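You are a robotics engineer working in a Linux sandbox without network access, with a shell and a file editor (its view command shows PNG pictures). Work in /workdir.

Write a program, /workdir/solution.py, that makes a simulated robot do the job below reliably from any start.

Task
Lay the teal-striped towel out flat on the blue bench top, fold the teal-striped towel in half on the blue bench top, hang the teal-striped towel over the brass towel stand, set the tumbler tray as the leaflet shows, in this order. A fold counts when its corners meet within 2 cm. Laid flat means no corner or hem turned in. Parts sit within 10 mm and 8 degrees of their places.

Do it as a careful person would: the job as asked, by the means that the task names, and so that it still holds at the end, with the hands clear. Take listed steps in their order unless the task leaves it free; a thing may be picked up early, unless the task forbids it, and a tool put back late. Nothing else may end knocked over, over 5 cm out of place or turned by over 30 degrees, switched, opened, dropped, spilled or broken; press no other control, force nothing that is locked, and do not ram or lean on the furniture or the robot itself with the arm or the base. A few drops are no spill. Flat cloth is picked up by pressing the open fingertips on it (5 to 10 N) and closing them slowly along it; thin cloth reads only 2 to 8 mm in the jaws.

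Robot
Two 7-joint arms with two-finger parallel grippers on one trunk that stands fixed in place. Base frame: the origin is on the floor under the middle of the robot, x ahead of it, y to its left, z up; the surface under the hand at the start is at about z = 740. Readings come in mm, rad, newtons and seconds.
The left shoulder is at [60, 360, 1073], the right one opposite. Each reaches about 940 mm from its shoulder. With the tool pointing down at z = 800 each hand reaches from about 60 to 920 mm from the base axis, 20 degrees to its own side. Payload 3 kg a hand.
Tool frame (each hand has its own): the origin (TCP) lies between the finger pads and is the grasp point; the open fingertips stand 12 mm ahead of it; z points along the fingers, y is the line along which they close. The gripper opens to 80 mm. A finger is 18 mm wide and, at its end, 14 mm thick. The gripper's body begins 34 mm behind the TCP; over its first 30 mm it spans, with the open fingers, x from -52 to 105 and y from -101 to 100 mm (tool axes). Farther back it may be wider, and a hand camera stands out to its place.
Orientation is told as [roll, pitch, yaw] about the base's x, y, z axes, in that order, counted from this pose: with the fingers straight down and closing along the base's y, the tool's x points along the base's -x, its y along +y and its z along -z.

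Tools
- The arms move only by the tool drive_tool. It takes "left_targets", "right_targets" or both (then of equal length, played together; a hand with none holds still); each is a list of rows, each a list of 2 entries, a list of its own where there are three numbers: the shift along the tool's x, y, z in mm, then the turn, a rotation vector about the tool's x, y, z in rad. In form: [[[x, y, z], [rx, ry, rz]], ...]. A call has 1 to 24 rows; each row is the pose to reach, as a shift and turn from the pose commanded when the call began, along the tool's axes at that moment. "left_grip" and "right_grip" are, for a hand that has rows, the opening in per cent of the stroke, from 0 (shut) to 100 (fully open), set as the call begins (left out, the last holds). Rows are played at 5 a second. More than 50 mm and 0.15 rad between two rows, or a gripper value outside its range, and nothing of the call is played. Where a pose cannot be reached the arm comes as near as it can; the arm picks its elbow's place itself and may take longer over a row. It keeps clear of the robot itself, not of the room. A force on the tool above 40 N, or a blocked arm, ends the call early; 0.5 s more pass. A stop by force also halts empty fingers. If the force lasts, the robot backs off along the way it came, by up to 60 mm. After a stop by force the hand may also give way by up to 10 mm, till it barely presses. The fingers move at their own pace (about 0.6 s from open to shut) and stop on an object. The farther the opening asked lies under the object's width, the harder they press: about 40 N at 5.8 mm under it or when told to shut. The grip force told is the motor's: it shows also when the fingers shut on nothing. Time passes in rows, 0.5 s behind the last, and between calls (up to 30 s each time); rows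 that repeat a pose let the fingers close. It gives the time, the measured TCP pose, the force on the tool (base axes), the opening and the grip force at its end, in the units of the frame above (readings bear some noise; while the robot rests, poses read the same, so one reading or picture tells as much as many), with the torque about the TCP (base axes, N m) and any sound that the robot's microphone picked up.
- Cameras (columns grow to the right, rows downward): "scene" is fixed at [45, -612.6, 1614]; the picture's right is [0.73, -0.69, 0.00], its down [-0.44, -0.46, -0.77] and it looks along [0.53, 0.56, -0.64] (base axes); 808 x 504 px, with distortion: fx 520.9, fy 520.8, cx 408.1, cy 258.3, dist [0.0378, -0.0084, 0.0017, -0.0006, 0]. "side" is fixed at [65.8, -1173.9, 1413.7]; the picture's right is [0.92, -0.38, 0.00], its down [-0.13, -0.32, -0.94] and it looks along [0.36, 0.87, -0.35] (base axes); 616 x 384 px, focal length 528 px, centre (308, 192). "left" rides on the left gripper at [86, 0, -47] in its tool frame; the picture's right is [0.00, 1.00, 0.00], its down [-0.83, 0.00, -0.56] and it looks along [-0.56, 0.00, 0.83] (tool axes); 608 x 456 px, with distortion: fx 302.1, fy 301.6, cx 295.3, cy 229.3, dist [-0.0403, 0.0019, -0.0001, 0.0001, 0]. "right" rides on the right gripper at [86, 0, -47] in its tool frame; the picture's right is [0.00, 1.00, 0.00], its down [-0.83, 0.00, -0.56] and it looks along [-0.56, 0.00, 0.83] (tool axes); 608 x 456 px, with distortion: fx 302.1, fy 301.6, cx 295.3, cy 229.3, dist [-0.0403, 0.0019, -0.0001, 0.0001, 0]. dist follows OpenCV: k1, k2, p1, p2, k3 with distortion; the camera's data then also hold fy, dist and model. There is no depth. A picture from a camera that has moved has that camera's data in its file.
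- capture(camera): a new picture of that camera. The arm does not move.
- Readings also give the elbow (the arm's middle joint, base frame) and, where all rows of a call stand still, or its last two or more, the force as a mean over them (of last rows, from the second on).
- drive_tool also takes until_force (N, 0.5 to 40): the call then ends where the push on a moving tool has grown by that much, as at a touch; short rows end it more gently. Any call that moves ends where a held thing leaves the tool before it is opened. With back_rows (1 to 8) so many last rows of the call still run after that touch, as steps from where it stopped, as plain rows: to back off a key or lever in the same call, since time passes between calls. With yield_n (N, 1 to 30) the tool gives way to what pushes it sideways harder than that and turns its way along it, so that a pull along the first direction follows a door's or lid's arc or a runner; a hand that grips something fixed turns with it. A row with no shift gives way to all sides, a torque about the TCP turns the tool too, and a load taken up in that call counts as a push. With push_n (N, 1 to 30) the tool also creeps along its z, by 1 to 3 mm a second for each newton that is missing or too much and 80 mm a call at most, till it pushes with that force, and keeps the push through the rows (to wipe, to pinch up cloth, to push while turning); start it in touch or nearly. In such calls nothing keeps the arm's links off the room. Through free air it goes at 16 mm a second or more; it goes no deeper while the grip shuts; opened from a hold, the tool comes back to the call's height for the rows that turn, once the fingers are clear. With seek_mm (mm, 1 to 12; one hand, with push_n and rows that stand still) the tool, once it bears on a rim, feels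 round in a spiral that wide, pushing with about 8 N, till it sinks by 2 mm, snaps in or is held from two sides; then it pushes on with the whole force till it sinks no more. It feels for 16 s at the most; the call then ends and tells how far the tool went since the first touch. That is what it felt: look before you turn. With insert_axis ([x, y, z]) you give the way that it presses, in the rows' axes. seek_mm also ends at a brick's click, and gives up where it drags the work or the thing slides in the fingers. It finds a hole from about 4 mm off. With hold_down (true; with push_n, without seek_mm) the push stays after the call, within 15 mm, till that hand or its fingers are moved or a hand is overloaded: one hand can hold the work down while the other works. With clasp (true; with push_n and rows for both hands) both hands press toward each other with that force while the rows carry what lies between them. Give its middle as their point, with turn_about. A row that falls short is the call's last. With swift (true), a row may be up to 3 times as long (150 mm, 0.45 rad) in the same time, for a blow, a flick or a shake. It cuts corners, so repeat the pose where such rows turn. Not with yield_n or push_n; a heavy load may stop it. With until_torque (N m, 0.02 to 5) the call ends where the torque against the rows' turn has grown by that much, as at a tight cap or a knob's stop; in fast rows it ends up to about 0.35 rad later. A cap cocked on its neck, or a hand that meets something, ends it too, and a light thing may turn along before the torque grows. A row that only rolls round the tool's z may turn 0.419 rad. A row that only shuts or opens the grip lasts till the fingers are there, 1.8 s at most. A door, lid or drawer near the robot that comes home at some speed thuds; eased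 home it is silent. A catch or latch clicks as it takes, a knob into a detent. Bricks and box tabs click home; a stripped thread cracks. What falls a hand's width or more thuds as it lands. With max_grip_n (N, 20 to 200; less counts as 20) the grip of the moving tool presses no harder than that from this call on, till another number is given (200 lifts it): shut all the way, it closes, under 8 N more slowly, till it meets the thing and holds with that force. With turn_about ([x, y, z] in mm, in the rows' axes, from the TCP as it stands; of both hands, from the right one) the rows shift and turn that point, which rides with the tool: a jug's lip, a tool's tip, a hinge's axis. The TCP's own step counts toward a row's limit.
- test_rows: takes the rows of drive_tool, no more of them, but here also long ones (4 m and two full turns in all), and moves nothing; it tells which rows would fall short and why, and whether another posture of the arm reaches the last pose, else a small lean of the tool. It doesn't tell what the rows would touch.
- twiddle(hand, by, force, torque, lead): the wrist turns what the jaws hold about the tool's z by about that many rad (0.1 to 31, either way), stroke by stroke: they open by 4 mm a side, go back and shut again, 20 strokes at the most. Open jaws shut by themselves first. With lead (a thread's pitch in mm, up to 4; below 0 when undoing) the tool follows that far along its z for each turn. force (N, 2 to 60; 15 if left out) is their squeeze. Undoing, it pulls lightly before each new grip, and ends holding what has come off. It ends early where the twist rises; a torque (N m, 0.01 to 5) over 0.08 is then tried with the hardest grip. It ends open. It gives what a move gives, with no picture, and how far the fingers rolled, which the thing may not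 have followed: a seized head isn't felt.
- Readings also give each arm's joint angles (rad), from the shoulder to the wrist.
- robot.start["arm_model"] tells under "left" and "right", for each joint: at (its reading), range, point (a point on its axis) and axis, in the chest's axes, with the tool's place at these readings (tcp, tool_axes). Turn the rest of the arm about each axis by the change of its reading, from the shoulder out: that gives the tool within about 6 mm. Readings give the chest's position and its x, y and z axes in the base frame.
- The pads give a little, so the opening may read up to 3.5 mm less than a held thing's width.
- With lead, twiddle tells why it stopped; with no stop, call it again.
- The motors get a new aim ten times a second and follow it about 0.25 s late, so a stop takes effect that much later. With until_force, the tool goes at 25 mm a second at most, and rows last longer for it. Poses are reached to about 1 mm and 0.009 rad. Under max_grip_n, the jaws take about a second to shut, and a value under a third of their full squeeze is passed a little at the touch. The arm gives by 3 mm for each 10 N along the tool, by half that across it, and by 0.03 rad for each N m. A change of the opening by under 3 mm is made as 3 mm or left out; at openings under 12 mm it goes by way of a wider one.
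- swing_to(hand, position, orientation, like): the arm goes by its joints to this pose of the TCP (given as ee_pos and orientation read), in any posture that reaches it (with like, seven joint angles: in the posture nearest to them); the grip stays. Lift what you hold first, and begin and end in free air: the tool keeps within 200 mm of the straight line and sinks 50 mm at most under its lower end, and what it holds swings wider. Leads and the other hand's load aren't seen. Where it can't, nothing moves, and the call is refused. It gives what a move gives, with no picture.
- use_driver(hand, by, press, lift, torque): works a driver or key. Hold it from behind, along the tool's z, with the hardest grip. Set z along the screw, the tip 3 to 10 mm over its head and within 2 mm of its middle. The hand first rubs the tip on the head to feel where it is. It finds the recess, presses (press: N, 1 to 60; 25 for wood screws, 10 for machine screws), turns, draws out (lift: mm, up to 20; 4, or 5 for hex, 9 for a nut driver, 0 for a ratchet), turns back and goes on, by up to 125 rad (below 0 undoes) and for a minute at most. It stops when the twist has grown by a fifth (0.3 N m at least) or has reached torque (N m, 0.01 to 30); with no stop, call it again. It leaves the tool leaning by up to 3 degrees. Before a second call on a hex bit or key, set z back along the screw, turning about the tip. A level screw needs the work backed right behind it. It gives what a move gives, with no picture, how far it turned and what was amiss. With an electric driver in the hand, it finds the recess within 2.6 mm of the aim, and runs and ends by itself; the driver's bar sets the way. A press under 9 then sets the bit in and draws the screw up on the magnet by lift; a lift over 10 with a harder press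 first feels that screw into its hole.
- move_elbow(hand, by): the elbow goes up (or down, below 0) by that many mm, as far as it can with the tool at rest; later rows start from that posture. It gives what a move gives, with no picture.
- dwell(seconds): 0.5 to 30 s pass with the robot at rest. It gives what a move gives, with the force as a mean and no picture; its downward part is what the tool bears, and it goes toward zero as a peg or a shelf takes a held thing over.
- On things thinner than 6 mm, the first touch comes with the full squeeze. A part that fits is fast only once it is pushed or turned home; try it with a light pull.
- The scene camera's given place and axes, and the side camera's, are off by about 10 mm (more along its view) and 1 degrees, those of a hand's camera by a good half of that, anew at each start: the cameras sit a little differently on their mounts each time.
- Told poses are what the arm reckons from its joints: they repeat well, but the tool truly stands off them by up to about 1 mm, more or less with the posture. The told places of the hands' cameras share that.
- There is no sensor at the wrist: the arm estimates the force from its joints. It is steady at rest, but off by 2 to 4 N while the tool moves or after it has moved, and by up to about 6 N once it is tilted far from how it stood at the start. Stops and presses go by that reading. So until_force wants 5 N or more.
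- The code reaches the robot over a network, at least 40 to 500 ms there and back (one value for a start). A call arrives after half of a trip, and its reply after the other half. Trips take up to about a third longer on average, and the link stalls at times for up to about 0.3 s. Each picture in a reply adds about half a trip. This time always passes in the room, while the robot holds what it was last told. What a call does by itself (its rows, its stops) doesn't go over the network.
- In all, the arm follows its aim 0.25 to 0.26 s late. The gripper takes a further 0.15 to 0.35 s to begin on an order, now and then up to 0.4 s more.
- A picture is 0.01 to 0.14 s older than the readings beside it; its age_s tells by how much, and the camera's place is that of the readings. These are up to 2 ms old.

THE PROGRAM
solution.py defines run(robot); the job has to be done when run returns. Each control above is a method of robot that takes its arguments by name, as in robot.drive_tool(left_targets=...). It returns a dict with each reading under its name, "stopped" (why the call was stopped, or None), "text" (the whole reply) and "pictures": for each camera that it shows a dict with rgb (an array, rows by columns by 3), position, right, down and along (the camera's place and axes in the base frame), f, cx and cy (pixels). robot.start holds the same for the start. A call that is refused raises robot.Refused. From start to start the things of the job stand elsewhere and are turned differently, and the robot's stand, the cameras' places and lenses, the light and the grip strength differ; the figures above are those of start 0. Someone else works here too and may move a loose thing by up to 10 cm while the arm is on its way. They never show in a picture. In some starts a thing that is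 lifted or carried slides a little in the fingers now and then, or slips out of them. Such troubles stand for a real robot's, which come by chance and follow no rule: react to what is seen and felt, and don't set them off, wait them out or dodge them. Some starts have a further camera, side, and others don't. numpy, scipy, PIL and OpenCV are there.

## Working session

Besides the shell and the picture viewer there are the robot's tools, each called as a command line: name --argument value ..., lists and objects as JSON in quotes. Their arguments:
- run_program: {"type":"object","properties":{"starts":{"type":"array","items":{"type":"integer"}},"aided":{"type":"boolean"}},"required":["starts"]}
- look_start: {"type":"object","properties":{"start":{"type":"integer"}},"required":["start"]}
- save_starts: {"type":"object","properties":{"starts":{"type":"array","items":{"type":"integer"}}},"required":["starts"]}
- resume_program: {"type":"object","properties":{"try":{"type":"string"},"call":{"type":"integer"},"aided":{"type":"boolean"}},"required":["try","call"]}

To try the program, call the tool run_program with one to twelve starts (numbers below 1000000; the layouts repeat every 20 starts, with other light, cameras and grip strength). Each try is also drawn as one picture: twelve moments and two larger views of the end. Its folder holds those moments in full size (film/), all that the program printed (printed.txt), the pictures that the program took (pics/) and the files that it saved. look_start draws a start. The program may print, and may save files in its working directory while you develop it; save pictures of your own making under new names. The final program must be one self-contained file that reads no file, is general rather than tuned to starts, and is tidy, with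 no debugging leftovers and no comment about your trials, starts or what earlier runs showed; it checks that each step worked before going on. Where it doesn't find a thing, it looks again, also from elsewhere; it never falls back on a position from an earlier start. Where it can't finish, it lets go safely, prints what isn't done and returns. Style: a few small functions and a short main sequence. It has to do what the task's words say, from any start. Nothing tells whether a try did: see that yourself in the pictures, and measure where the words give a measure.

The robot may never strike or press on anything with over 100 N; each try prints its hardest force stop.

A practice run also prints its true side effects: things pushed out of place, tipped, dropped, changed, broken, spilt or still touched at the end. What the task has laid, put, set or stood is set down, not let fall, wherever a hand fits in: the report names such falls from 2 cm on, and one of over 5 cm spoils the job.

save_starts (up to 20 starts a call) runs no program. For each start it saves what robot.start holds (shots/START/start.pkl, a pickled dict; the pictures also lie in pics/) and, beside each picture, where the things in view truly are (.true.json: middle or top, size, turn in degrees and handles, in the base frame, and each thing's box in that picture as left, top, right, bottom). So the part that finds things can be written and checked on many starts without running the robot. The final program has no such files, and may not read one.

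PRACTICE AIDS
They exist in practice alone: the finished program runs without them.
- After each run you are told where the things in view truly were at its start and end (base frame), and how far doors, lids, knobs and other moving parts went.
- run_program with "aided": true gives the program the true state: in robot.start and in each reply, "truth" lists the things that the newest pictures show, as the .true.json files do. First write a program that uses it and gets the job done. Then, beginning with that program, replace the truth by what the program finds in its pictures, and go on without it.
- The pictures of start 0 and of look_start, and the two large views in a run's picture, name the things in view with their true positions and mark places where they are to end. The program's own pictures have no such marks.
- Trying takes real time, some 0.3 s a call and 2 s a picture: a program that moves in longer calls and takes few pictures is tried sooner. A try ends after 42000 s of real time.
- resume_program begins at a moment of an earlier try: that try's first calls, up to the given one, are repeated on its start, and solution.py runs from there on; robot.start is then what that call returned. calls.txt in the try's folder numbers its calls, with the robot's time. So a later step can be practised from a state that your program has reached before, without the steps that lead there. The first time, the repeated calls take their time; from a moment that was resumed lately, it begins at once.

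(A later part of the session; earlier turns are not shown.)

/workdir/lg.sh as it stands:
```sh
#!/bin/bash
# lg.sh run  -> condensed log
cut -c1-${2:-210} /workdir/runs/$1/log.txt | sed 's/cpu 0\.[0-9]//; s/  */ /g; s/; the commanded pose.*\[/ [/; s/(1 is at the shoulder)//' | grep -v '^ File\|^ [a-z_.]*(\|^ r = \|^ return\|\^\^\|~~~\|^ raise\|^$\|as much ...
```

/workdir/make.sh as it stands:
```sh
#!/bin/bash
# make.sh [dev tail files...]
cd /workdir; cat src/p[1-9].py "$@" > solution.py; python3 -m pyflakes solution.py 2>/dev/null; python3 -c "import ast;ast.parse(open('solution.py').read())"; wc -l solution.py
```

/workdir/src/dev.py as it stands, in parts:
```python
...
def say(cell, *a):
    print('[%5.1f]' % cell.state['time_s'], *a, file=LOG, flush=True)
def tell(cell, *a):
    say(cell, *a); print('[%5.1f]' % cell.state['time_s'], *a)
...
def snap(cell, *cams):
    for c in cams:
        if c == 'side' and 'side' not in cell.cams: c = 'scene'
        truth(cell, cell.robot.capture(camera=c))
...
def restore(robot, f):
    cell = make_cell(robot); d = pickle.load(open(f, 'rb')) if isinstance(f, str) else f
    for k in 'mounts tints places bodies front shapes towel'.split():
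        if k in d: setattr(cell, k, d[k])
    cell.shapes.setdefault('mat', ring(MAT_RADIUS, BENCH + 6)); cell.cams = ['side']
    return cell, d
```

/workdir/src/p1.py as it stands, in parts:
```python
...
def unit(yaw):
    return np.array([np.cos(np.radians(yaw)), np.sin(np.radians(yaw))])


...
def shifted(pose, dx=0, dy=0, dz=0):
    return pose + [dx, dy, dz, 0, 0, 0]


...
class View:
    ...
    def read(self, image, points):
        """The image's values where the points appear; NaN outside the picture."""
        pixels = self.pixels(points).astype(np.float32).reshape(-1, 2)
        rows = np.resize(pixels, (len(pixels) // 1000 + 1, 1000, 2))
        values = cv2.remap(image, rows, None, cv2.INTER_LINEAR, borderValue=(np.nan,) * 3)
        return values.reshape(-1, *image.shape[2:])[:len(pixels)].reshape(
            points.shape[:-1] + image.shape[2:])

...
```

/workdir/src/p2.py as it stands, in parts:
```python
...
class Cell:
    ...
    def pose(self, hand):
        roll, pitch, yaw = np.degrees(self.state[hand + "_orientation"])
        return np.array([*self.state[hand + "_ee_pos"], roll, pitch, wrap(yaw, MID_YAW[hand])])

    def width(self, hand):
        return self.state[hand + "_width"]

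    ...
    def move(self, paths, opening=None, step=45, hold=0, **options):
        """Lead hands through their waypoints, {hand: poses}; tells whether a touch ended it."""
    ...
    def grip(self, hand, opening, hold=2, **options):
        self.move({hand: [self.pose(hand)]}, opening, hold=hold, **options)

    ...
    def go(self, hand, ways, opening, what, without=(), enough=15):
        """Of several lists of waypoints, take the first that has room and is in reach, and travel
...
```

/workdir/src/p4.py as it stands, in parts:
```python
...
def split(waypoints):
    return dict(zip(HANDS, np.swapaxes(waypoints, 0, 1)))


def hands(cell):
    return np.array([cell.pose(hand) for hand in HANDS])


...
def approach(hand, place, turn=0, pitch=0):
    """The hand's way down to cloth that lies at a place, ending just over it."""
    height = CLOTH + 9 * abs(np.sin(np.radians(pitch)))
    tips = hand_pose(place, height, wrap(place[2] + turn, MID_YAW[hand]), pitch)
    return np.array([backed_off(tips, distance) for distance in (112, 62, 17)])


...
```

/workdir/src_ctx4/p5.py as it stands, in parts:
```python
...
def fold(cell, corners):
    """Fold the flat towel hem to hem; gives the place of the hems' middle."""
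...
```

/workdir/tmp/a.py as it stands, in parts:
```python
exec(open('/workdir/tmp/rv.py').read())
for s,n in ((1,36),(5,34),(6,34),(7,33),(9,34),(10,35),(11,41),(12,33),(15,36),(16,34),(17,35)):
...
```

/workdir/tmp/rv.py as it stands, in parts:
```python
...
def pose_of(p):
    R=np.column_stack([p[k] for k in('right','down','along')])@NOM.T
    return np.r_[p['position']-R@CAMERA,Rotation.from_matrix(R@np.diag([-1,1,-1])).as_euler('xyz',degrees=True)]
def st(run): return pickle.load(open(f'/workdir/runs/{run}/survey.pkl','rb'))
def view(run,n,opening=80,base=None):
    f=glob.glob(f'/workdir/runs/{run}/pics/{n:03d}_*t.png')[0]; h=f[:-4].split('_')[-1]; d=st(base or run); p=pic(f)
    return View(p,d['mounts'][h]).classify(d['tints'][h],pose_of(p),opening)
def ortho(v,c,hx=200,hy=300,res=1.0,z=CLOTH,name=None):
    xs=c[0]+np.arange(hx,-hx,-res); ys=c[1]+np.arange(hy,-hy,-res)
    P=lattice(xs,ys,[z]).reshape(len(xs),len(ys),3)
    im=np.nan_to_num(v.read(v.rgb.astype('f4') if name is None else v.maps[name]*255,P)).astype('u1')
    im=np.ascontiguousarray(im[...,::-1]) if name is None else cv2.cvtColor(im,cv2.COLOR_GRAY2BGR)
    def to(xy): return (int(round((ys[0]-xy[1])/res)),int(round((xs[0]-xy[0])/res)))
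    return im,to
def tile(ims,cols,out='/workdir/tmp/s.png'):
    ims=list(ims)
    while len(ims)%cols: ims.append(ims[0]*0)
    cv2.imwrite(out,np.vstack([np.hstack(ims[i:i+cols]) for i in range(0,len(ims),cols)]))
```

View /workdir/tmp/s.png

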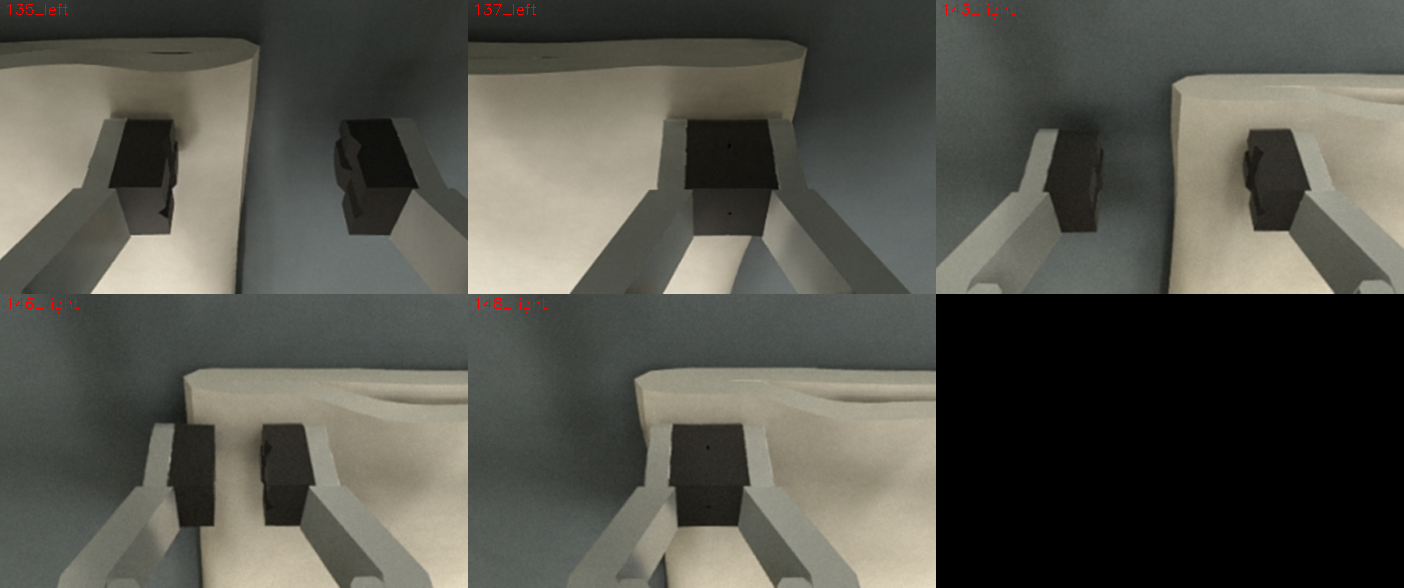

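```bash
cd /workdir
cat > src/t.py <<'E'
def crease_pinch(cell, hand, place, centre, inset, opening, turn, roll=0, pitch=0):
    u = unit(place[2]); side = 1 if hand == 'left' else -1
    p = np.array([*(place[:2] + u * (centre - 20) + side * unit(place[2] + 90) * (inset - 20)), place[2]])
    way = approach(hand, p, turn, pitch); way[:, 3] = roll; way[:, 2] += 6
    way = cell.go(hand, [way], opening, 'x', ['tray'], 5)
    cell.move({hand: way[1:]})
    cell.grip(hand, opening, push_n=7); say(cell, 'pressed', cell.pose(hand)); cell.robot.capture(camera=hand)
    cell.grip(hand, 0, hold=3, push_n=7, max_grip_n=200); tell(cell, 'shut', cell.pose(hand), cell.width(hand)); cell.robot.capture(camera=hand)
def run(robot):
    cell, d = restore(robot, '/workdir/runs/028_start3/fold.pkl')
    L, R = np.array([716.4, 236, 178]), np.array([709.5, -22, 178])
    VARIANT
    p = hands(cell)
    cell.move(split([shifted(p, -30, 0, 190), shifted(p, -60, 0, 330)]), step=30, hold=4); snap(cell, 'left', 'right', 'side')
    tell(cell, hands(cell).ravel(), cell.width('left'), cell.width('right'))
E
cp src/t.py src/t0.py; sed "s/VARIANT/crease_pinch(cell,'left',L,42,14,66,90); crease_pinch(cell,'right',R,42,14,66,-90)/" src/t0.py > src/t.py;  ./make.sh src/dev.py src/t.py
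```

```text
1340 solution.py
```

resume_program --try "028_start3" --call 105 --aided true

```text
start 3: the program ran to its end; ended at 198 s after 18 calls; force stops 0; side effects: service towel is still touched; picture: runs/030_start3/film.png
truly, at the start (base frame, mm): teal-striped towel middle [614.0, 87.0, 760.0], its own corners [[484.0, 23.0, 743.0], [598.0, 62.0, 743.0], [721.0, 75.0, 762.0], [536.0, 245.0, 744.0]], 33% lying open; blue bench top top [815.0, 20.0, 740.0], turned -90.0 degrees; tumbler tray middle [548.0, -314.0, 744.0], turned 85.0 degrees; round mat middle [838.0, -199.0, 784.0], turned -18.0 degrees; tooth glass middle [678.0, -288.0, 783.0], turned -87.0 degrees; round mat middle [824.0, -241.0, 784.0], turned -18.0 degrees; tooth glass middle [719.0, -385.0, 783.0], turned -122.0 degrees
truly, at the end (base frame, mm): teal-striped towel middle [628.0, 112.0, 998.0], its own corners [[634.0, 266.0, 912.0], [623.0, -32.0, 904.0], [629.0, -36.0, 881.0], [634.0, 260.0, 886.0]], 9% lying open; blue bench top top [815.0, 20.0, 740.0], turned -90.0 degrees; tumbler tray middle [548.0, -314.0, 744.0], turned 85.0 degrees; round mat middle [838.0, -199.0, 784.0], turned -18.0 degrees; tooth glass middle [678.0, -288.0, 783.0], turned -87.0 degrees; round mat middle [824.0, -241.0, 784.0], turned -18.0 degrees; tooth glass middle [719.0, -385.0, 783.0], turned -122.0 degrees; coaster rack middle [833.0, -220.0, 757.0], turned -108.0 degrees
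[181.2] shut [695. 242. 760.   0.   0. -92.] 13.7
[191.8] shut [689. -27. 760.   0.  -0.  88.] 14.1
[196.2] [ 636.  243. 1087.    0.    0.  -92.  626.  -27. 1085.   -0.    0.   88.] 12.5 13.3
```

```bash
cd /workdir && sed "s/VARIANT/crease_pinch(cell,'left',L,8,20,36,180); crease_pinch(cell,'right',R,8,20,36,0,0,10)/" src/t0.py > src/t.py;  ./make.sh src/dev.py src/t.py
```

```text
1340 solution.py
```

resume_program --try "028_start3" --call 105 --aided true

```text
start 3: the program ran to its end; ended at 201 s after 18 calls; force stops 0; side effects: service towel is still touched; picture: runs/031_start3/film.png
truly, at the start (base frame, mm): teal-striped towel middle [614.0, 87.0, 760.0], its own corners [[484.0, 23.0, 743.0], [598.0, 62.0, 743.0], [721.0, 75.0, 762.0], [536.0, 245.0, 744.0]], 33% lying open; blue bench top top [815.0, 20.0, 740.0], turned -90.0 degrees; tumbler tray middle [548.0, -314.0, 744.0], turned 85.0 degrees; round mat middle [838.0, -199.0, 784.0], turned -18.0 degrees; tooth glass middle [678.0, -288.0, 783.0], turned -87.0 degrees; round mat middle [824.0, -241.0, 784.0], turned -18.0 degrees; tooth glass middle [719.0, -385.0, 783.0], turned -122.0 degrees
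truly, at the end (base frame, mm): teal-striped towel middle [648.0, -11.0, 890.0], its own corners [[568.0, 12.0, 748.0], [729.0, -38.0, 911.0], [725.0, 45.0, 845.0], [561.0, 5.0, 743.0]], 12% lying open; blue bench top top [815.0, 20.0, 740.0], turned -90.0 degrees; tumbler tray middle [548.0, -314.0, 744.0], turned 85.0 degrees; round mat middle [838.0, -199.0, 784.0], turned -18.0 degrees; tooth glass middle [678.0, -288.0, 783.0], turned -87.0 degrees; round mat middle [824.0, -241.0, 784.0], turned -18.0 degrees; tooth glass middle [719.0, -385.0, 783.0], turned -122.0 degrees; coaster rack middle [833.0, -220.0, 757.0], turned -108.0 degrees; tray leaflet middle [1027.0, -46.0, 873.0], turned -96.0 degrees
[182.5] shut [728. 236. 759.  -0.  -0.  -2.] 0.0
[194.5] shut [721. -21. 760.  -1.  10. 178.] 3.4
[199.0] [ 669.  235. 1086.   -0.   -0.   -2.  661.  -20. 1085.   -0.   10.  178.] 0.0 3.0
```

```bash
cd /workdir && sed "s/VARIANT/crease_pinch(cell,'left',L,6,14,36,90,-14); crease_pinch(cell,'right',R,12,14,36,-90,14)/" src/t0.py > src/t.py;  ./make.sh src/dev.py src/t.py
```

```text
1340 solution.py
```

resume_program --try "028_start3" --call 105 --aided true

```text
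start 3: the program ran to its end; ended at 197 s after 18 calls; force stops 0; side effects: service towel is still touched; picture: runs/032_start3/film.png
truly, at the start (base frame, mm): teal-striped towel middle [614.0, 87.0, 760.0], its own corners [[484.0, 23.0, 743.0], [598.0, 62.0, 743.0], [721.0, 75.0, 762.0], [536.0, 245.0, 744.0]], 33% lying open; blue bench top top [815.0, 20.0, 740.0], turned -90.0 degrees; tumbler tray middle [548.0, -314.0, 744.0], turned 85.0 degrees; round mat middle [838.0, -199.0, 784.0], turned -18.0 degrees; tooth glass middle [678.0, -288.0, 783.0], turned -87.0 degrees; round mat middle [824.0, -241.0, 784.0], turned -18.0 degrees; tooth glass middle [719.0, -385.0, 783.0], turned -122.0 degrees
truly, at the end (base frame, mm): teal-striped towel middle [657.0, 107.0, 960.0], its own corners [[664.0, 255.0, 866.0], [653.0, -40.0, 871.0], [668.0, -40.0, 830.0], [668.0, 256.0, 832.0]], 8% lying open; blue bench top top [815.0, 20.0, 740.0], turned -90.0 degrees; tumbler tray middle [548.0, -314.0, 744.0], turned 85.0 degrees; round mat middle [838.0, -199.0, 784.0], turned -18.0 degrees; tooth glass middle [678.0, -288.0, 783.0], turned -87.0 degrees; round mat middle [824.0, -241.0, 784.0], turned -18.0 degrees; tooth glass middle [719.0, -385.0, 783.0], turned -122.0 degrees; coaster rack middle [833.0, -220.0, 757.0], turned -108.0 degrees; tray leaflet middle [1027.0, -46.0, 873.0], turned -96.0 degrees
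[180.4] shut [730. 241. 763. -14.   0. -92.] 3.8
[190.7] shut [715. -28. 758.  14.   0.  87.] 4.9
[195.1] [ 668.  240. 1090.  -14.    0.  -92.  655.  -29. 1084.   14.    0.   88.] 3.4 4.2
```

```bash
cd /workdir
cat > tmp/ovs.py <<'E'
exec(open('/workdir/tmp/rv.py').read())
# ovs.py run starts... : orthos of all overview pictures
ims=[]; run=sys.argv[1]
for a in sys.argv[2:]:
    s,*sel=a.split(':'); r='%s_start%s'%(run,s); d=st(r); k=0
    for f in sorted(glob.glob(f'/workdir/runs/{r}/pics/*_left.png')):
        n=int(f.split('/')[-1][:3]); p=pose_of(pic(f))
        if n>13 and p[2]>1010 and abs(p[5])<35 and abs(p[3])<3:
            k+=1
            if sel and str(k) not in sel[0].split(','): continue
            v=view(r,n,0); c=np.array([d['front']+190,d['places']['stand'][1]-280])
            im,to=ortho(v,c,230,340,1.6); cv2.putText(im,'%s #%d p%d'%(s,k,n),(5,20),0,0.6,(0,0,255),2); ims.append(im)
tile(ims,4)
E
python3 tmp/ovs.py 028 0:2,3,5 1:2,3,4 5:2,3 9:2 12:2,5 15:2 3:2 17:2 16:2 7:2
```

```text
(no output)
```

View /workdir/tmp/s.png

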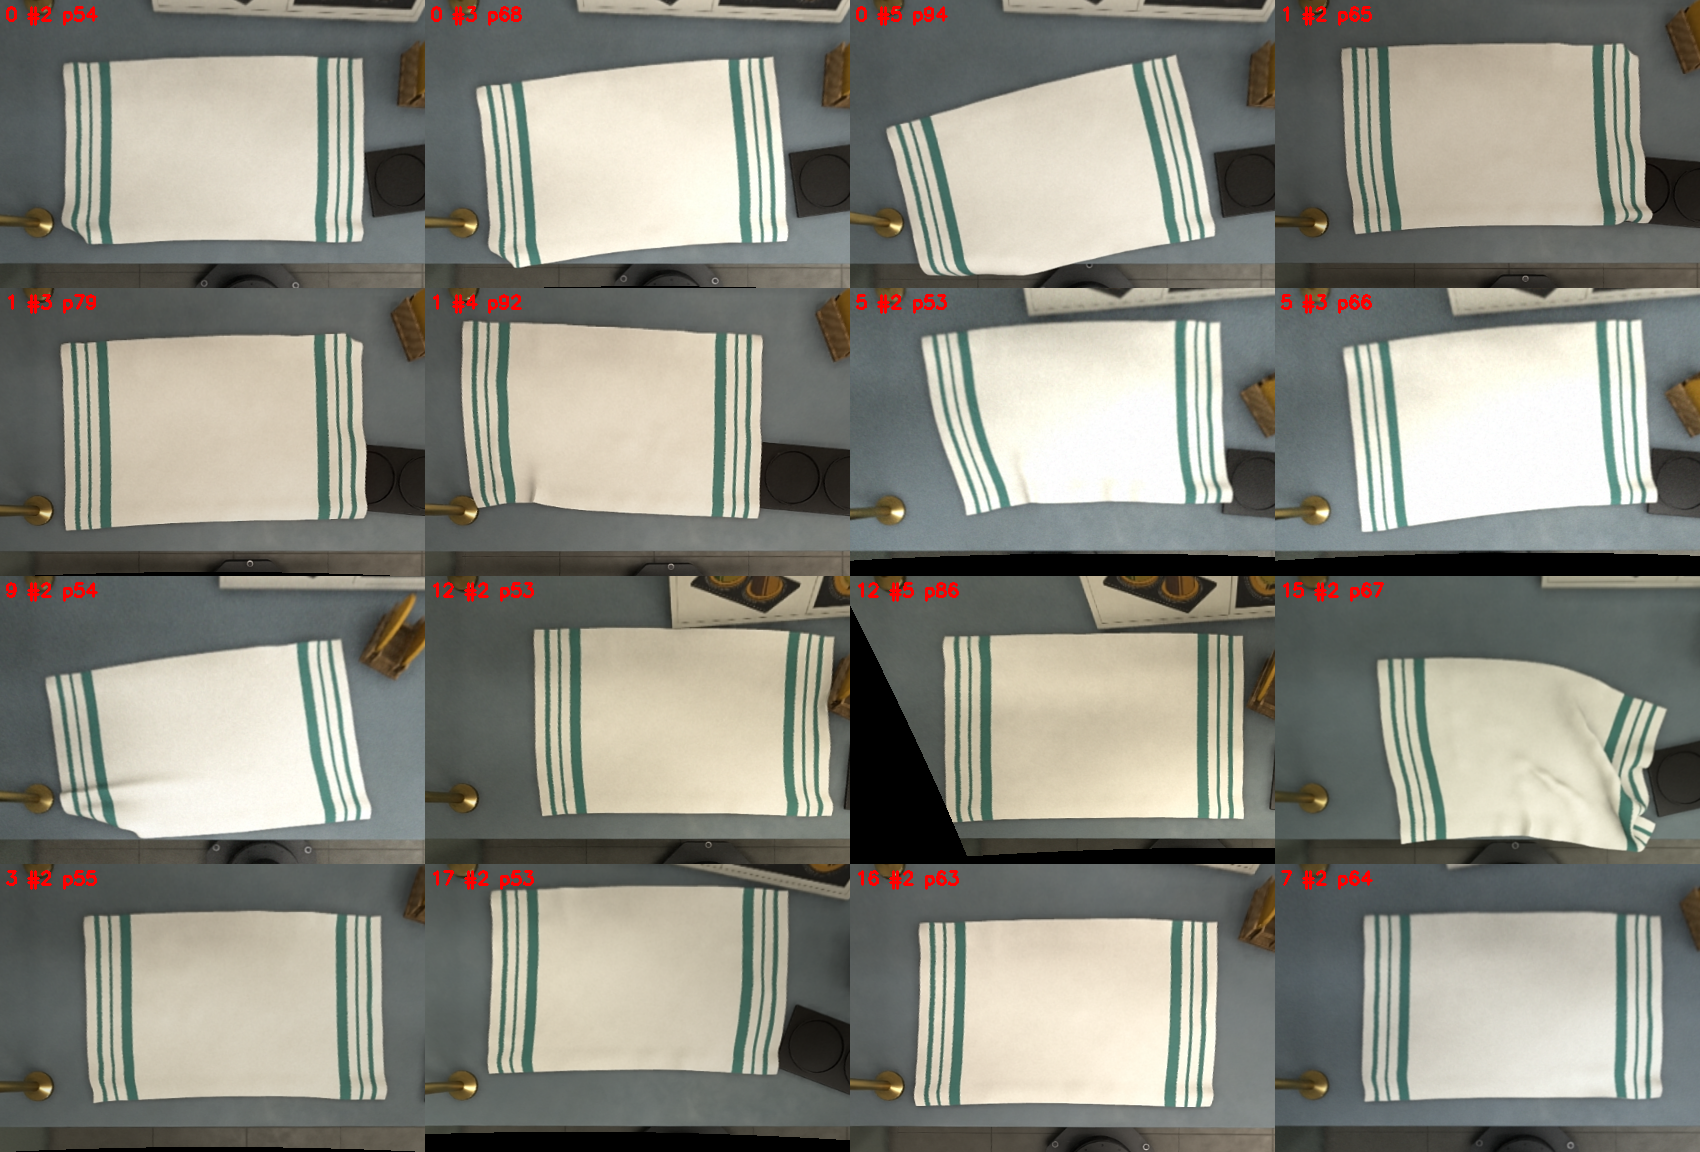

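```bash
cd /workdir && for s in 0 5 9 15 6 11; do echo "== $s"; ./lg.sh 028_start$s 230 | grep -v 'survey\|240 ->\|CHECK\|^Trace' | awk '/flat \[/{n++} n<2' | tail -n +2; done | cut -c1-200; ./lg.sh 028_start5 250 | grep 'no reach' | tail -4
```

```text
== 0
== 5
== 9
== 15
== 6
 no reach: left hand would fall short: row 8 (row 8: the arm would meet the other arm; short by 11.0 mm and 0.0 rad; another posture of the arm reaches the last pose)
== 11
 no reach: left hand would fall short: row 2, 3, 4, 5, 6, 7, 8, 16 (row 2: the arm would meet the robot's body; short by 7.0 mm and 1.99 rad; another posture of the arm reaches the last pose) right hand would fall short: row 2, 3, 6, 7, 8 (row 2: 
 no reach: left hand would fall short: row 2, 3, 4, 5, 6, 7, 8, 16 (row 2: the arm would meet the robot's body; short by 7.0 mm and 1.99 rad; another posture of the arm reaches the last pose) right hand would fall short: row 2, 3, 6, 7, 8, 16 (row
 no reach: left hand would fall short: row 2, 3, 4, 5, 6, 7, 8 (row 2: the arm would meet the robot's body; short by 7.0 mm and 1.99 rad; another posture of the arm reaches the last pose) right hand would fall short: row 2, 3, 6, 7, 8 (row 2: join
```

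```bash
cd /workdir && for s in 0 5 9 15 6 11; do echo "== $s"; ./lg.sh 028_start$s 230 | grep -v 'survey\|240 ->\|CHECK\|^Trace' | awk '/[0-9]\] flat \[/{n++} n<2' | tail -n +2; done | cut -c1-170; ./lg.sh 028_start5 250 | grep 'pinch' | tail -2
```

```text
== 0
[ 21.1] plan_flat [438. 115. 0.] L [ 404. 80. 1134. 0. 9. 0.] 0.0 R [ 420. -378. 1120. 0. -0. 32.] 80.0 
 locate striped [433. 216. -98.] 30 -> [430.7 214.5 -96.5] 1.00
[ 32.5] pinch left L [432. 214. 756. 0. -0. -96.] 3.8 R [ 420. -378. 1120. 0. -0. 32.] 80.0 
 locate striped [406. 66. 78.] 160 -> [405.9 26.7 58.5] 0.97
 locate striped [406. 27. 58.] 30 -> [405.1 27.2 60.5] 1.00
[ 45.4] pinch right L [432. 260. 827. 0. 0. -90.] 3.5 R [407. 28. 756. -0. -0. 60.] 4.3 
[ 49.4] carry False L [ 539. 311. 1118. -0. 0. -90.] 3.5 R [ 537. -80. 1118. 0. 1. 90.] 4.3 
[ 51.3] carry False L [ 538. 335. 1121. -0. -1. -90.] 3.5 R [ 538. -105. 1120. 0. -0. 90.] 4.3 
[ 54.2] carry False L [ 624. 332. 1030. 21. 44. -90.] 3.5 R [ 623. -102. 1030. -20. -0. 90.] 4.1 
[ 59.2] carry False L [334. 333. 774. -0. 44. -90.] 3.2 R [ 336. -102. 773. -0. -0. 90.] 4.1 
[ 62.1] release L [313. 292. 815. -0. 44. -90.] 44.1 R [ 314. -104. 831. 0. -1. 90.] 44.1 
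== 5
[ 18.1] plan_flat [426. -34. 0.] L [ 351. -68. 1134. 0. 9. -0.] 0.0 R [ 420. -378. 1120. 0. 0. 33.] 80.0 
 locate striped [337. -11. -85.] 30 -> [336.8 -10.6 -86.3] 1.00
[ 28.5] pinch left L [338. -11. 756. 0. -0. -86.] 3.1 R [ 420. -378. 1120. 0. 0. 33.] 80.0 
 locate striped [ 330. -172. 78.] 160 -> [ 331.4 -208.7 61.3] 0.94
 locate striped [ 331. -209. 61.] 30 -> [ 330.4 -208.2 61.1] 1.00
[ 40.8] pinch right L [336. 112. 827. -0. -0. -90.] 2.9 R [ 331. -207. 756. -0. -0. 61.] 4.5 
[ 44.6] carry False L [ 526. 160. 1120. 0. 0. -90.] 2.9 R [ 528. -231. 1116. 1. 0. 90.] 4.3 
[ 46.4] carry False L [ 526. 186. 1120. 0. 0. -90.] 2.9 R [ 526. -254. 1120. -0. -0. 90.] 4.3 
[ 49.3] carry False L [ 611. 183. 1031. 20. 43. -90.] 2.9 R [ 611. -250. 1030. -20. 20. 90.] 4.3 
[ 54.1] carry False L [322. 184. 774. 0. 44. -90.] 2.9 R [ 324. -250. 772. -0. 20. 90.] 4.3 
[ 56.8] release L [302. 143. 816. -1. 43. -90.] 43.9 R [ 301. -231. 828. 0. 20. 90.] 44.4 
== 9
[ 18.8] plan_flat [386. 164. 0.] L [ 352. 130. 1135. -0. 9. -0.] 0.0 R [ 422. -378. 1120. 0. 0. 32.] 79.9 
 locate striped [ 336. 190. -117.] 30 -> [ 340.1 190. -113.7] 0.89
[ 29.0] pinch left L [ 341. 190. 756. 0. -0. -114.] 6.7 R [ 421. -378. 1121. 0. 0. 32.] 79.9 
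 locate striped [373. 23. 78.] 160 -> [373.6 -15.3 87.4] 0.90
 locate striped [374. -15. 87.] 30 -> [372.9 -15.1 83.5] 1.00
[ 42.1] pinch right L [336. 309. 828. -0. -0. -90.] 6.7 R [373. -15. 756. -0. 0. 83.] 4.4 
[ 45.8] carry False L [ 486. 358. 1120. 0. 0. -90.] 6.7 R [ 487. -31. 1116. 0. 0. 90.] 4.4 
[ 47.6] carry False L [ 486. 385. 1120. 0. 0. -90.] 6.7 R [ 486. -55. 1120. 0. -0. 90.] 4.4 
[ 50.4] carry False L [ 571. 381. 1030. 20. 44. -90.] 5.2 R [ 571. -54. 1030. -20. -0. 90.] 4.4 
[ 55.3] carry False L [283. 384. 774. 0. 44. -90.] 5.2 R [285. -53. 771. -1. 0. 90.] 4.4 
[ 57.9] release L [260. 341. 816. 0. 44. -90.] 44.0 R [262. -54. 832. 0. -0. 90.] 44.4 
== 15
[ 22.8] plan_flat [486. 66. 0.] L [ 451. 31. 1134. 0. 9. 0.] 0.0 R [ 420. -378. 1120. -0. 0. 32.] 80.0 
 locate striped [ 488. 126. -114.] 30 -> [ 482.5 119.5 -116.5] 0.98
[ 35.0] pinch left L [ 484. 118. 756. 0. 0. -117.] 4.6 R [ 420. -378. 1120. -0. 0. 32.] 80.0 
 locate striped [413. -31. 78.] 160 -> [414.4 -64.8 76.4] 0.98
[ 50.2] slide right L [487. 212. 826. -0. 0. -90.] 4.4 R [359. -58. 854. 0. 0. 65.] 0.0 
 locate striped [361. -18. 78.] 160 -> [377.4 -61.6 67.8] 0.92
 locate striped [377. -62. 68.] 30 -> [377.2 -55.9 66.8] 0.96
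[ 60.5] pinch right L [487. 212. 826. -0. 0. -90.] 4.4 R [378. -55. 764. 0. 0. 67.] 4.6 
[ 65.0] carry False L [ 586. 261. 1120. 0. 0. -90.] 4.4 R [ 586. -130. 1118. 0. 0. 89.] 4.4 
[ 67.2] carry False L [ 586. 286. 1120. 0. -0. -90.] 4.4 R [ 586. -153. 1120. -0. -0. 90.] 4.4 
[ 70.2] carry False L [ 670. 282. 1030. 20. 43. -90.] 4.4 R [ 671. -151. 1030. -20. 0. 90.] 4.4 
[ 75.3] carry False L [384. 286. 771. 0. 44. -90.] 4.4 R [ 385. -150. 771. -1. -0. 90.] 4.4 
[ 78.4] release L [360. 243. 815. -0. 44. -90.] 44.4 R [ 361. -152. 832. 0. -0. 90.] 44.4 
== 6
 no reach: left hand would fall short: row 8 (row 8: the arm would meet the other arm; short by 11.0 mm and 0.0 rad; another posture of the arm reaches the last pose)
[ 19.1] plan_flat [396. -38. 0.] L [ 353. -67. 1134. 0. 9. 0.] 0.0 R [ 421. -377. 1120. -0. -0. 32.] 80.1 
 locate striped [ 332. 78. -104.] 30 -> [ 330.2 78. -101.2] 1.00
[ 33.1] pinch left L [ 331. 77. 756. 0. 0. -101.] 5.2 R [ 421. -378. 1120. -0. -0. 32.] 80.1 
 locate striped [297. -85. 78.] 160 -> [ 298.2 -116.2 61.6] 0.85
[ 44.2] slide right L [331. 113. 827. -0. 0. -90.] 5.2 R [248. -96. 853. 0. 0. 65.] 0.0 
 locate striped [248. -56. 78.] 160 -> [ 260.3 -105.2 49.5] 0.96
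 locate striped [ 260. -105. 49.] 30 -> [ 261.4 -104.3 51.6] 0.99
[ 53.1] pinch right L [331. 113. 827. -0. 0. -90.] 5.2 R [ 262. -104. 756. 0. -0. 52.] 4.5 
[ 57.1] carry False L [ 496. 158. 1121. -0. 0. -90.] 5.2 R [ 496. -232. 1119. 0. 0. 90.] 3.8 
[ 58.9] carry False L [ 496. 180. 1120. 0. -0. -90.] 4.9 R [ 496. -256. 1119. -0. -0. 90.] 3.8 
[ 61.7] carry False L [ 580. 177. 1030. 20. 39. -90.] 5.2 R [ 581. -252. 1032. -20. 32. 91.] 3.5 
[ 66.5] carry False L [294. 180. 771. 0. 40. -90.] 5.2 R [ 294. -255. 772. 0. 32. 90.] 3.5 
[ 69.0] SETBACK an arm did not reach its pose repeat>flat_step>spread>release>move
[ 69.0] Traceback (most recent call last):
 if step(cell): return
<run_path>.OutOfReach: an arm did not reach its pose
== 11
[ 17.1] plan_flat [386. 165. 0.] L [ 351. 130. 1135. -0. 9. -0.] 0.0 R [ 420. -378. 1120. 0. 0. 32.] 80.0 
 locate striped [322. 285. -99.] 30 -> [ 320.2 284.2 -100.6] 1.00
[ 26.6] pinch left L [ 320. 281. 758. 0. 20. -100.] 3.6 R [ 420. -378. 1120. 0. 0. 32.] 80.0 
 locate striped [276. 136. 78.] 160 -> [278.2 98.2 56.2] 0.97
 no reach: right hand would fall short: row 2, 3 (row 2: the arm would meet the other arm; short by 18.0 mm and 0.07 rad; another posture of the arm reaches the last pose
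 no reach: right hand would fall short: row 2, 3 (row 2: the arm would meet the other arm; short by 18.0 mm and 0.07 rad; another posture of the arm reaches the last pose
 no reach: right hand would fall short: row 2, 3, 4, 5 (row 2: the arm would meet the other arm; short by 7.0 mm and 0.052 rad; another posture of the arm reaches the las
 no reach: right hand would fall short: row 1, 2, 3, 4 (row 1: the arm would meet the other arm; short by 22.0 mm and 0.07 rad; no clear posture reaches the last pose fro
 no reach: right hand would fall short: row 1, 2, 3, 4 (row 1: the arm would meet the other arm; short by 22.0 mm and 0.07 rad; no clear posture reaches the last pose fro
 no reach: right hand would fall short: row 1, 2, 3, 4, 5 (row 1: the arm would meet the other arm; short by 16.0 mm and 0.052 rad; no clear posture reaches the last pose
 no reach: right hand would fall short: row 1, 2, 3, 4 (row 1: the arm would meet the other arm; short by 40.0 mm and 0.105 rad; no clear posture reaches the last pose fr
 no reach: right hand would fall short: row 1, 2, 3, 4 (row 1: the arm would meet the other arm; short by 40.0 mm and 0.105 rad; no clear posture reaches the last pose fr
 no reach: right hand would fall short: row 1, 2, 3, 4, 5 (row 1: the arm would meet the other arm; short by 32.0 mm and 0.105 rad; no clear posture reaches the last pose
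 no reach: right hand would fall short: row 1, 2, 3, 4 (row 1: the arm would meet the other arm; short by 53.0 mm and 0.175 rad; no clear posture reaches the last pose fr
 no reach: right hand would fall short: row 1, 2, 3, 4 (row 1: the arm would meet the other arm; short by 53.0 mm and 0.175 rad; no clear posture reaches the last pose fr
 no reach: right hand would fall short: row 1, 2, 3, 4, 5 (row 1: the arm would meet the other arm; short by 44.0 mm and 0.175 rad; no clear posture reaches the last pose
 no reach: right hand would fall short: row 2, 3 (row 2: the arm would meet the other arm; short by 22.0 mm and 0.035 rad; another posture of the arm reaches the last pos
 no reach: right hand would fall short: row 2, 3 (row 2: the arm would meet the other arm; short by 22.0 mm and 0.035 rad; another posture of the arm reaches the last pos
 no reach: right hand would fall short: row 2, 3, 4, 5 (row 2: the arm would meet the other arm; short by 6.0 mm and 0.017 rad; another posture of the arm reaches the las
 no reach: right hand would fall short: row 1, 2, 3, 4 (row 1: the arm would meet the other arm; short by 27.0 mm and 0.0 rad; no clear posture reaches the last pose from
 no reach: right hand would fall short: row 1, 2, 3, 4 (row 1: the arm would meet the other arm; short by 27.0 mm and 0.0 rad; no clear posture reaches the last pose from
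 no reach: right hand would fall short: row 1, 2, 3, 4, 5 (row 1: the arm would meet the other arm; short by 21.0 mm and 0.0 rad; no clear posture reaches the last pose f
 no reach: right hand would fall short: row 1, 2, 3, 4 (row 1: the arm would meet the other arm; short by 44.0 mm and 0.07 rad; no clear posture reaches the last pose fro
 no reach: right hand would fall short: row 1, 2, 3, 4 (row 1: the arm would meet the other arm; short by 44.0 mm and 0.07 rad; no clear posture reaches the last pose fro
 no reach: right hand would fall short: row 1, 2, 3, 4, 5 (row 1: the arm would meet the other arm; short by 37.0 mm and 0.07 rad; no clear posture reaches the last pose 
 no reach: right hand would fall short: row 1, 2, 3, 4 (row 1: the arm would meet the other arm; short by 57.0 mm and 0.14 rad; no clear posture reaches the last pose fro
 no reach: right hand would fall short: row 1, 2, 3, 4 (row 1: the arm would meet the other arm; short by 57.0 mm and 0.14 rad; no clear posture reaches the last pose fro
 no reach: right hand would fall short: row 1, 2, 3, 4, 5 (row 1: the arm would meet the other arm; short by 48.0 mm and 0.14 rad; no clear posture reaches the last pose 
 no reach: right hand would fall short: row 2, 3 (row 2: the arm would meet the other arm; short by 15.0 mm and 0.087 rad; another posture of the arm reaches the last pos
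 no reach: right hand would fall short: row 2, 3 (row 2: the arm would meet the other arm; short by 15.0 mm and 0.087 rad; another posture of the arm reaches the last pos
 no reach: right hand would fall short: row 2, 3, 4 (row 2: the arm would meet the other arm; short by 8.0 mm and 0.122 rad; another posture of the arm reaches the last p
 no reach: right hand would fall short: row 1, 2, 3, 4 (row 1: the arm would meet the other arm; short by 13.0 mm and 0.07 rad; no clear posture reaches the last pose fro
 no reach: right hand would fall short: row 1, 2, 3, 4 (row 1: the arm would meet the other arm; short by 13.0 mm and 0.07 rad; no clear posture reaches the last pose fro
 no reach: right hand would fall short: row 1, 2, 3, 4, 5 (row 1: the arm would meet the other arm; short by 9.0 mm and 0.07 rad; no clear posture reaches the last pose f
 no reach: right hand would fall short: row 1, 2, 3, 4 (row 1: the arm would meet the other arm; short by 32.0 mm and 0.175 rad; no clear posture reaches the last pose fr
 no reach: right hand would fall short: row 1, 2, 3, 4 (row 1: the arm would meet the other arm; short by 32.0 mm and 0.175 rad; no clear posture reaches the last pose fr
 no reach: right hand would fall short: row 1, 2, 3, 4, 5 (row 1: the arm would meet the other arm; short by 25.0 mm and 0.175 rad; no clear posture reaches the last pose
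 no reach: right hand would fall short: row 1, 2, 3, 4 (row 1: the arm would meet the other arm; short by 47.0 mm and 0.244 rad; no clear posture reaches the last pose fr
 no reach: right hand would fall short: row 1, 2, 3, 4 (row 1: the arm would meet the other arm; short by 47.0 mm and 0.244 rad; no clear posture reaches the last pose fr
 no reach: right hand would fall short: row 1, 2, 3, 4, 5 (row 1: the arm would meet the other arm; short by 36.0 mm and 0.227 rad; no clear posture reaches the last pose
 locate striped [278. 98. 56.] 30 -> [277.4 99.1 53.7] 1.00
[ 47.1] SETBACK an arm did not reach its pose repeat>flat_step>take_near_edge>pinch>move
[ 47.1] Traceback (most recent call last):
 if step(cell): return
<run_path>.OutOfReach: an arm did not reach its pose
[114.8] pinch left L [ 266. -192. 756. 0. -0. 8.] 4.3 R [ 419. -378. 1120. -0. -0. 32.] 80.0 
[128.5] pinch right L [ 266. -191. 797. -30. -0. 8.] 4.2 R [ 502. -184. 757. -0. 10. 186.] 4.0 
```

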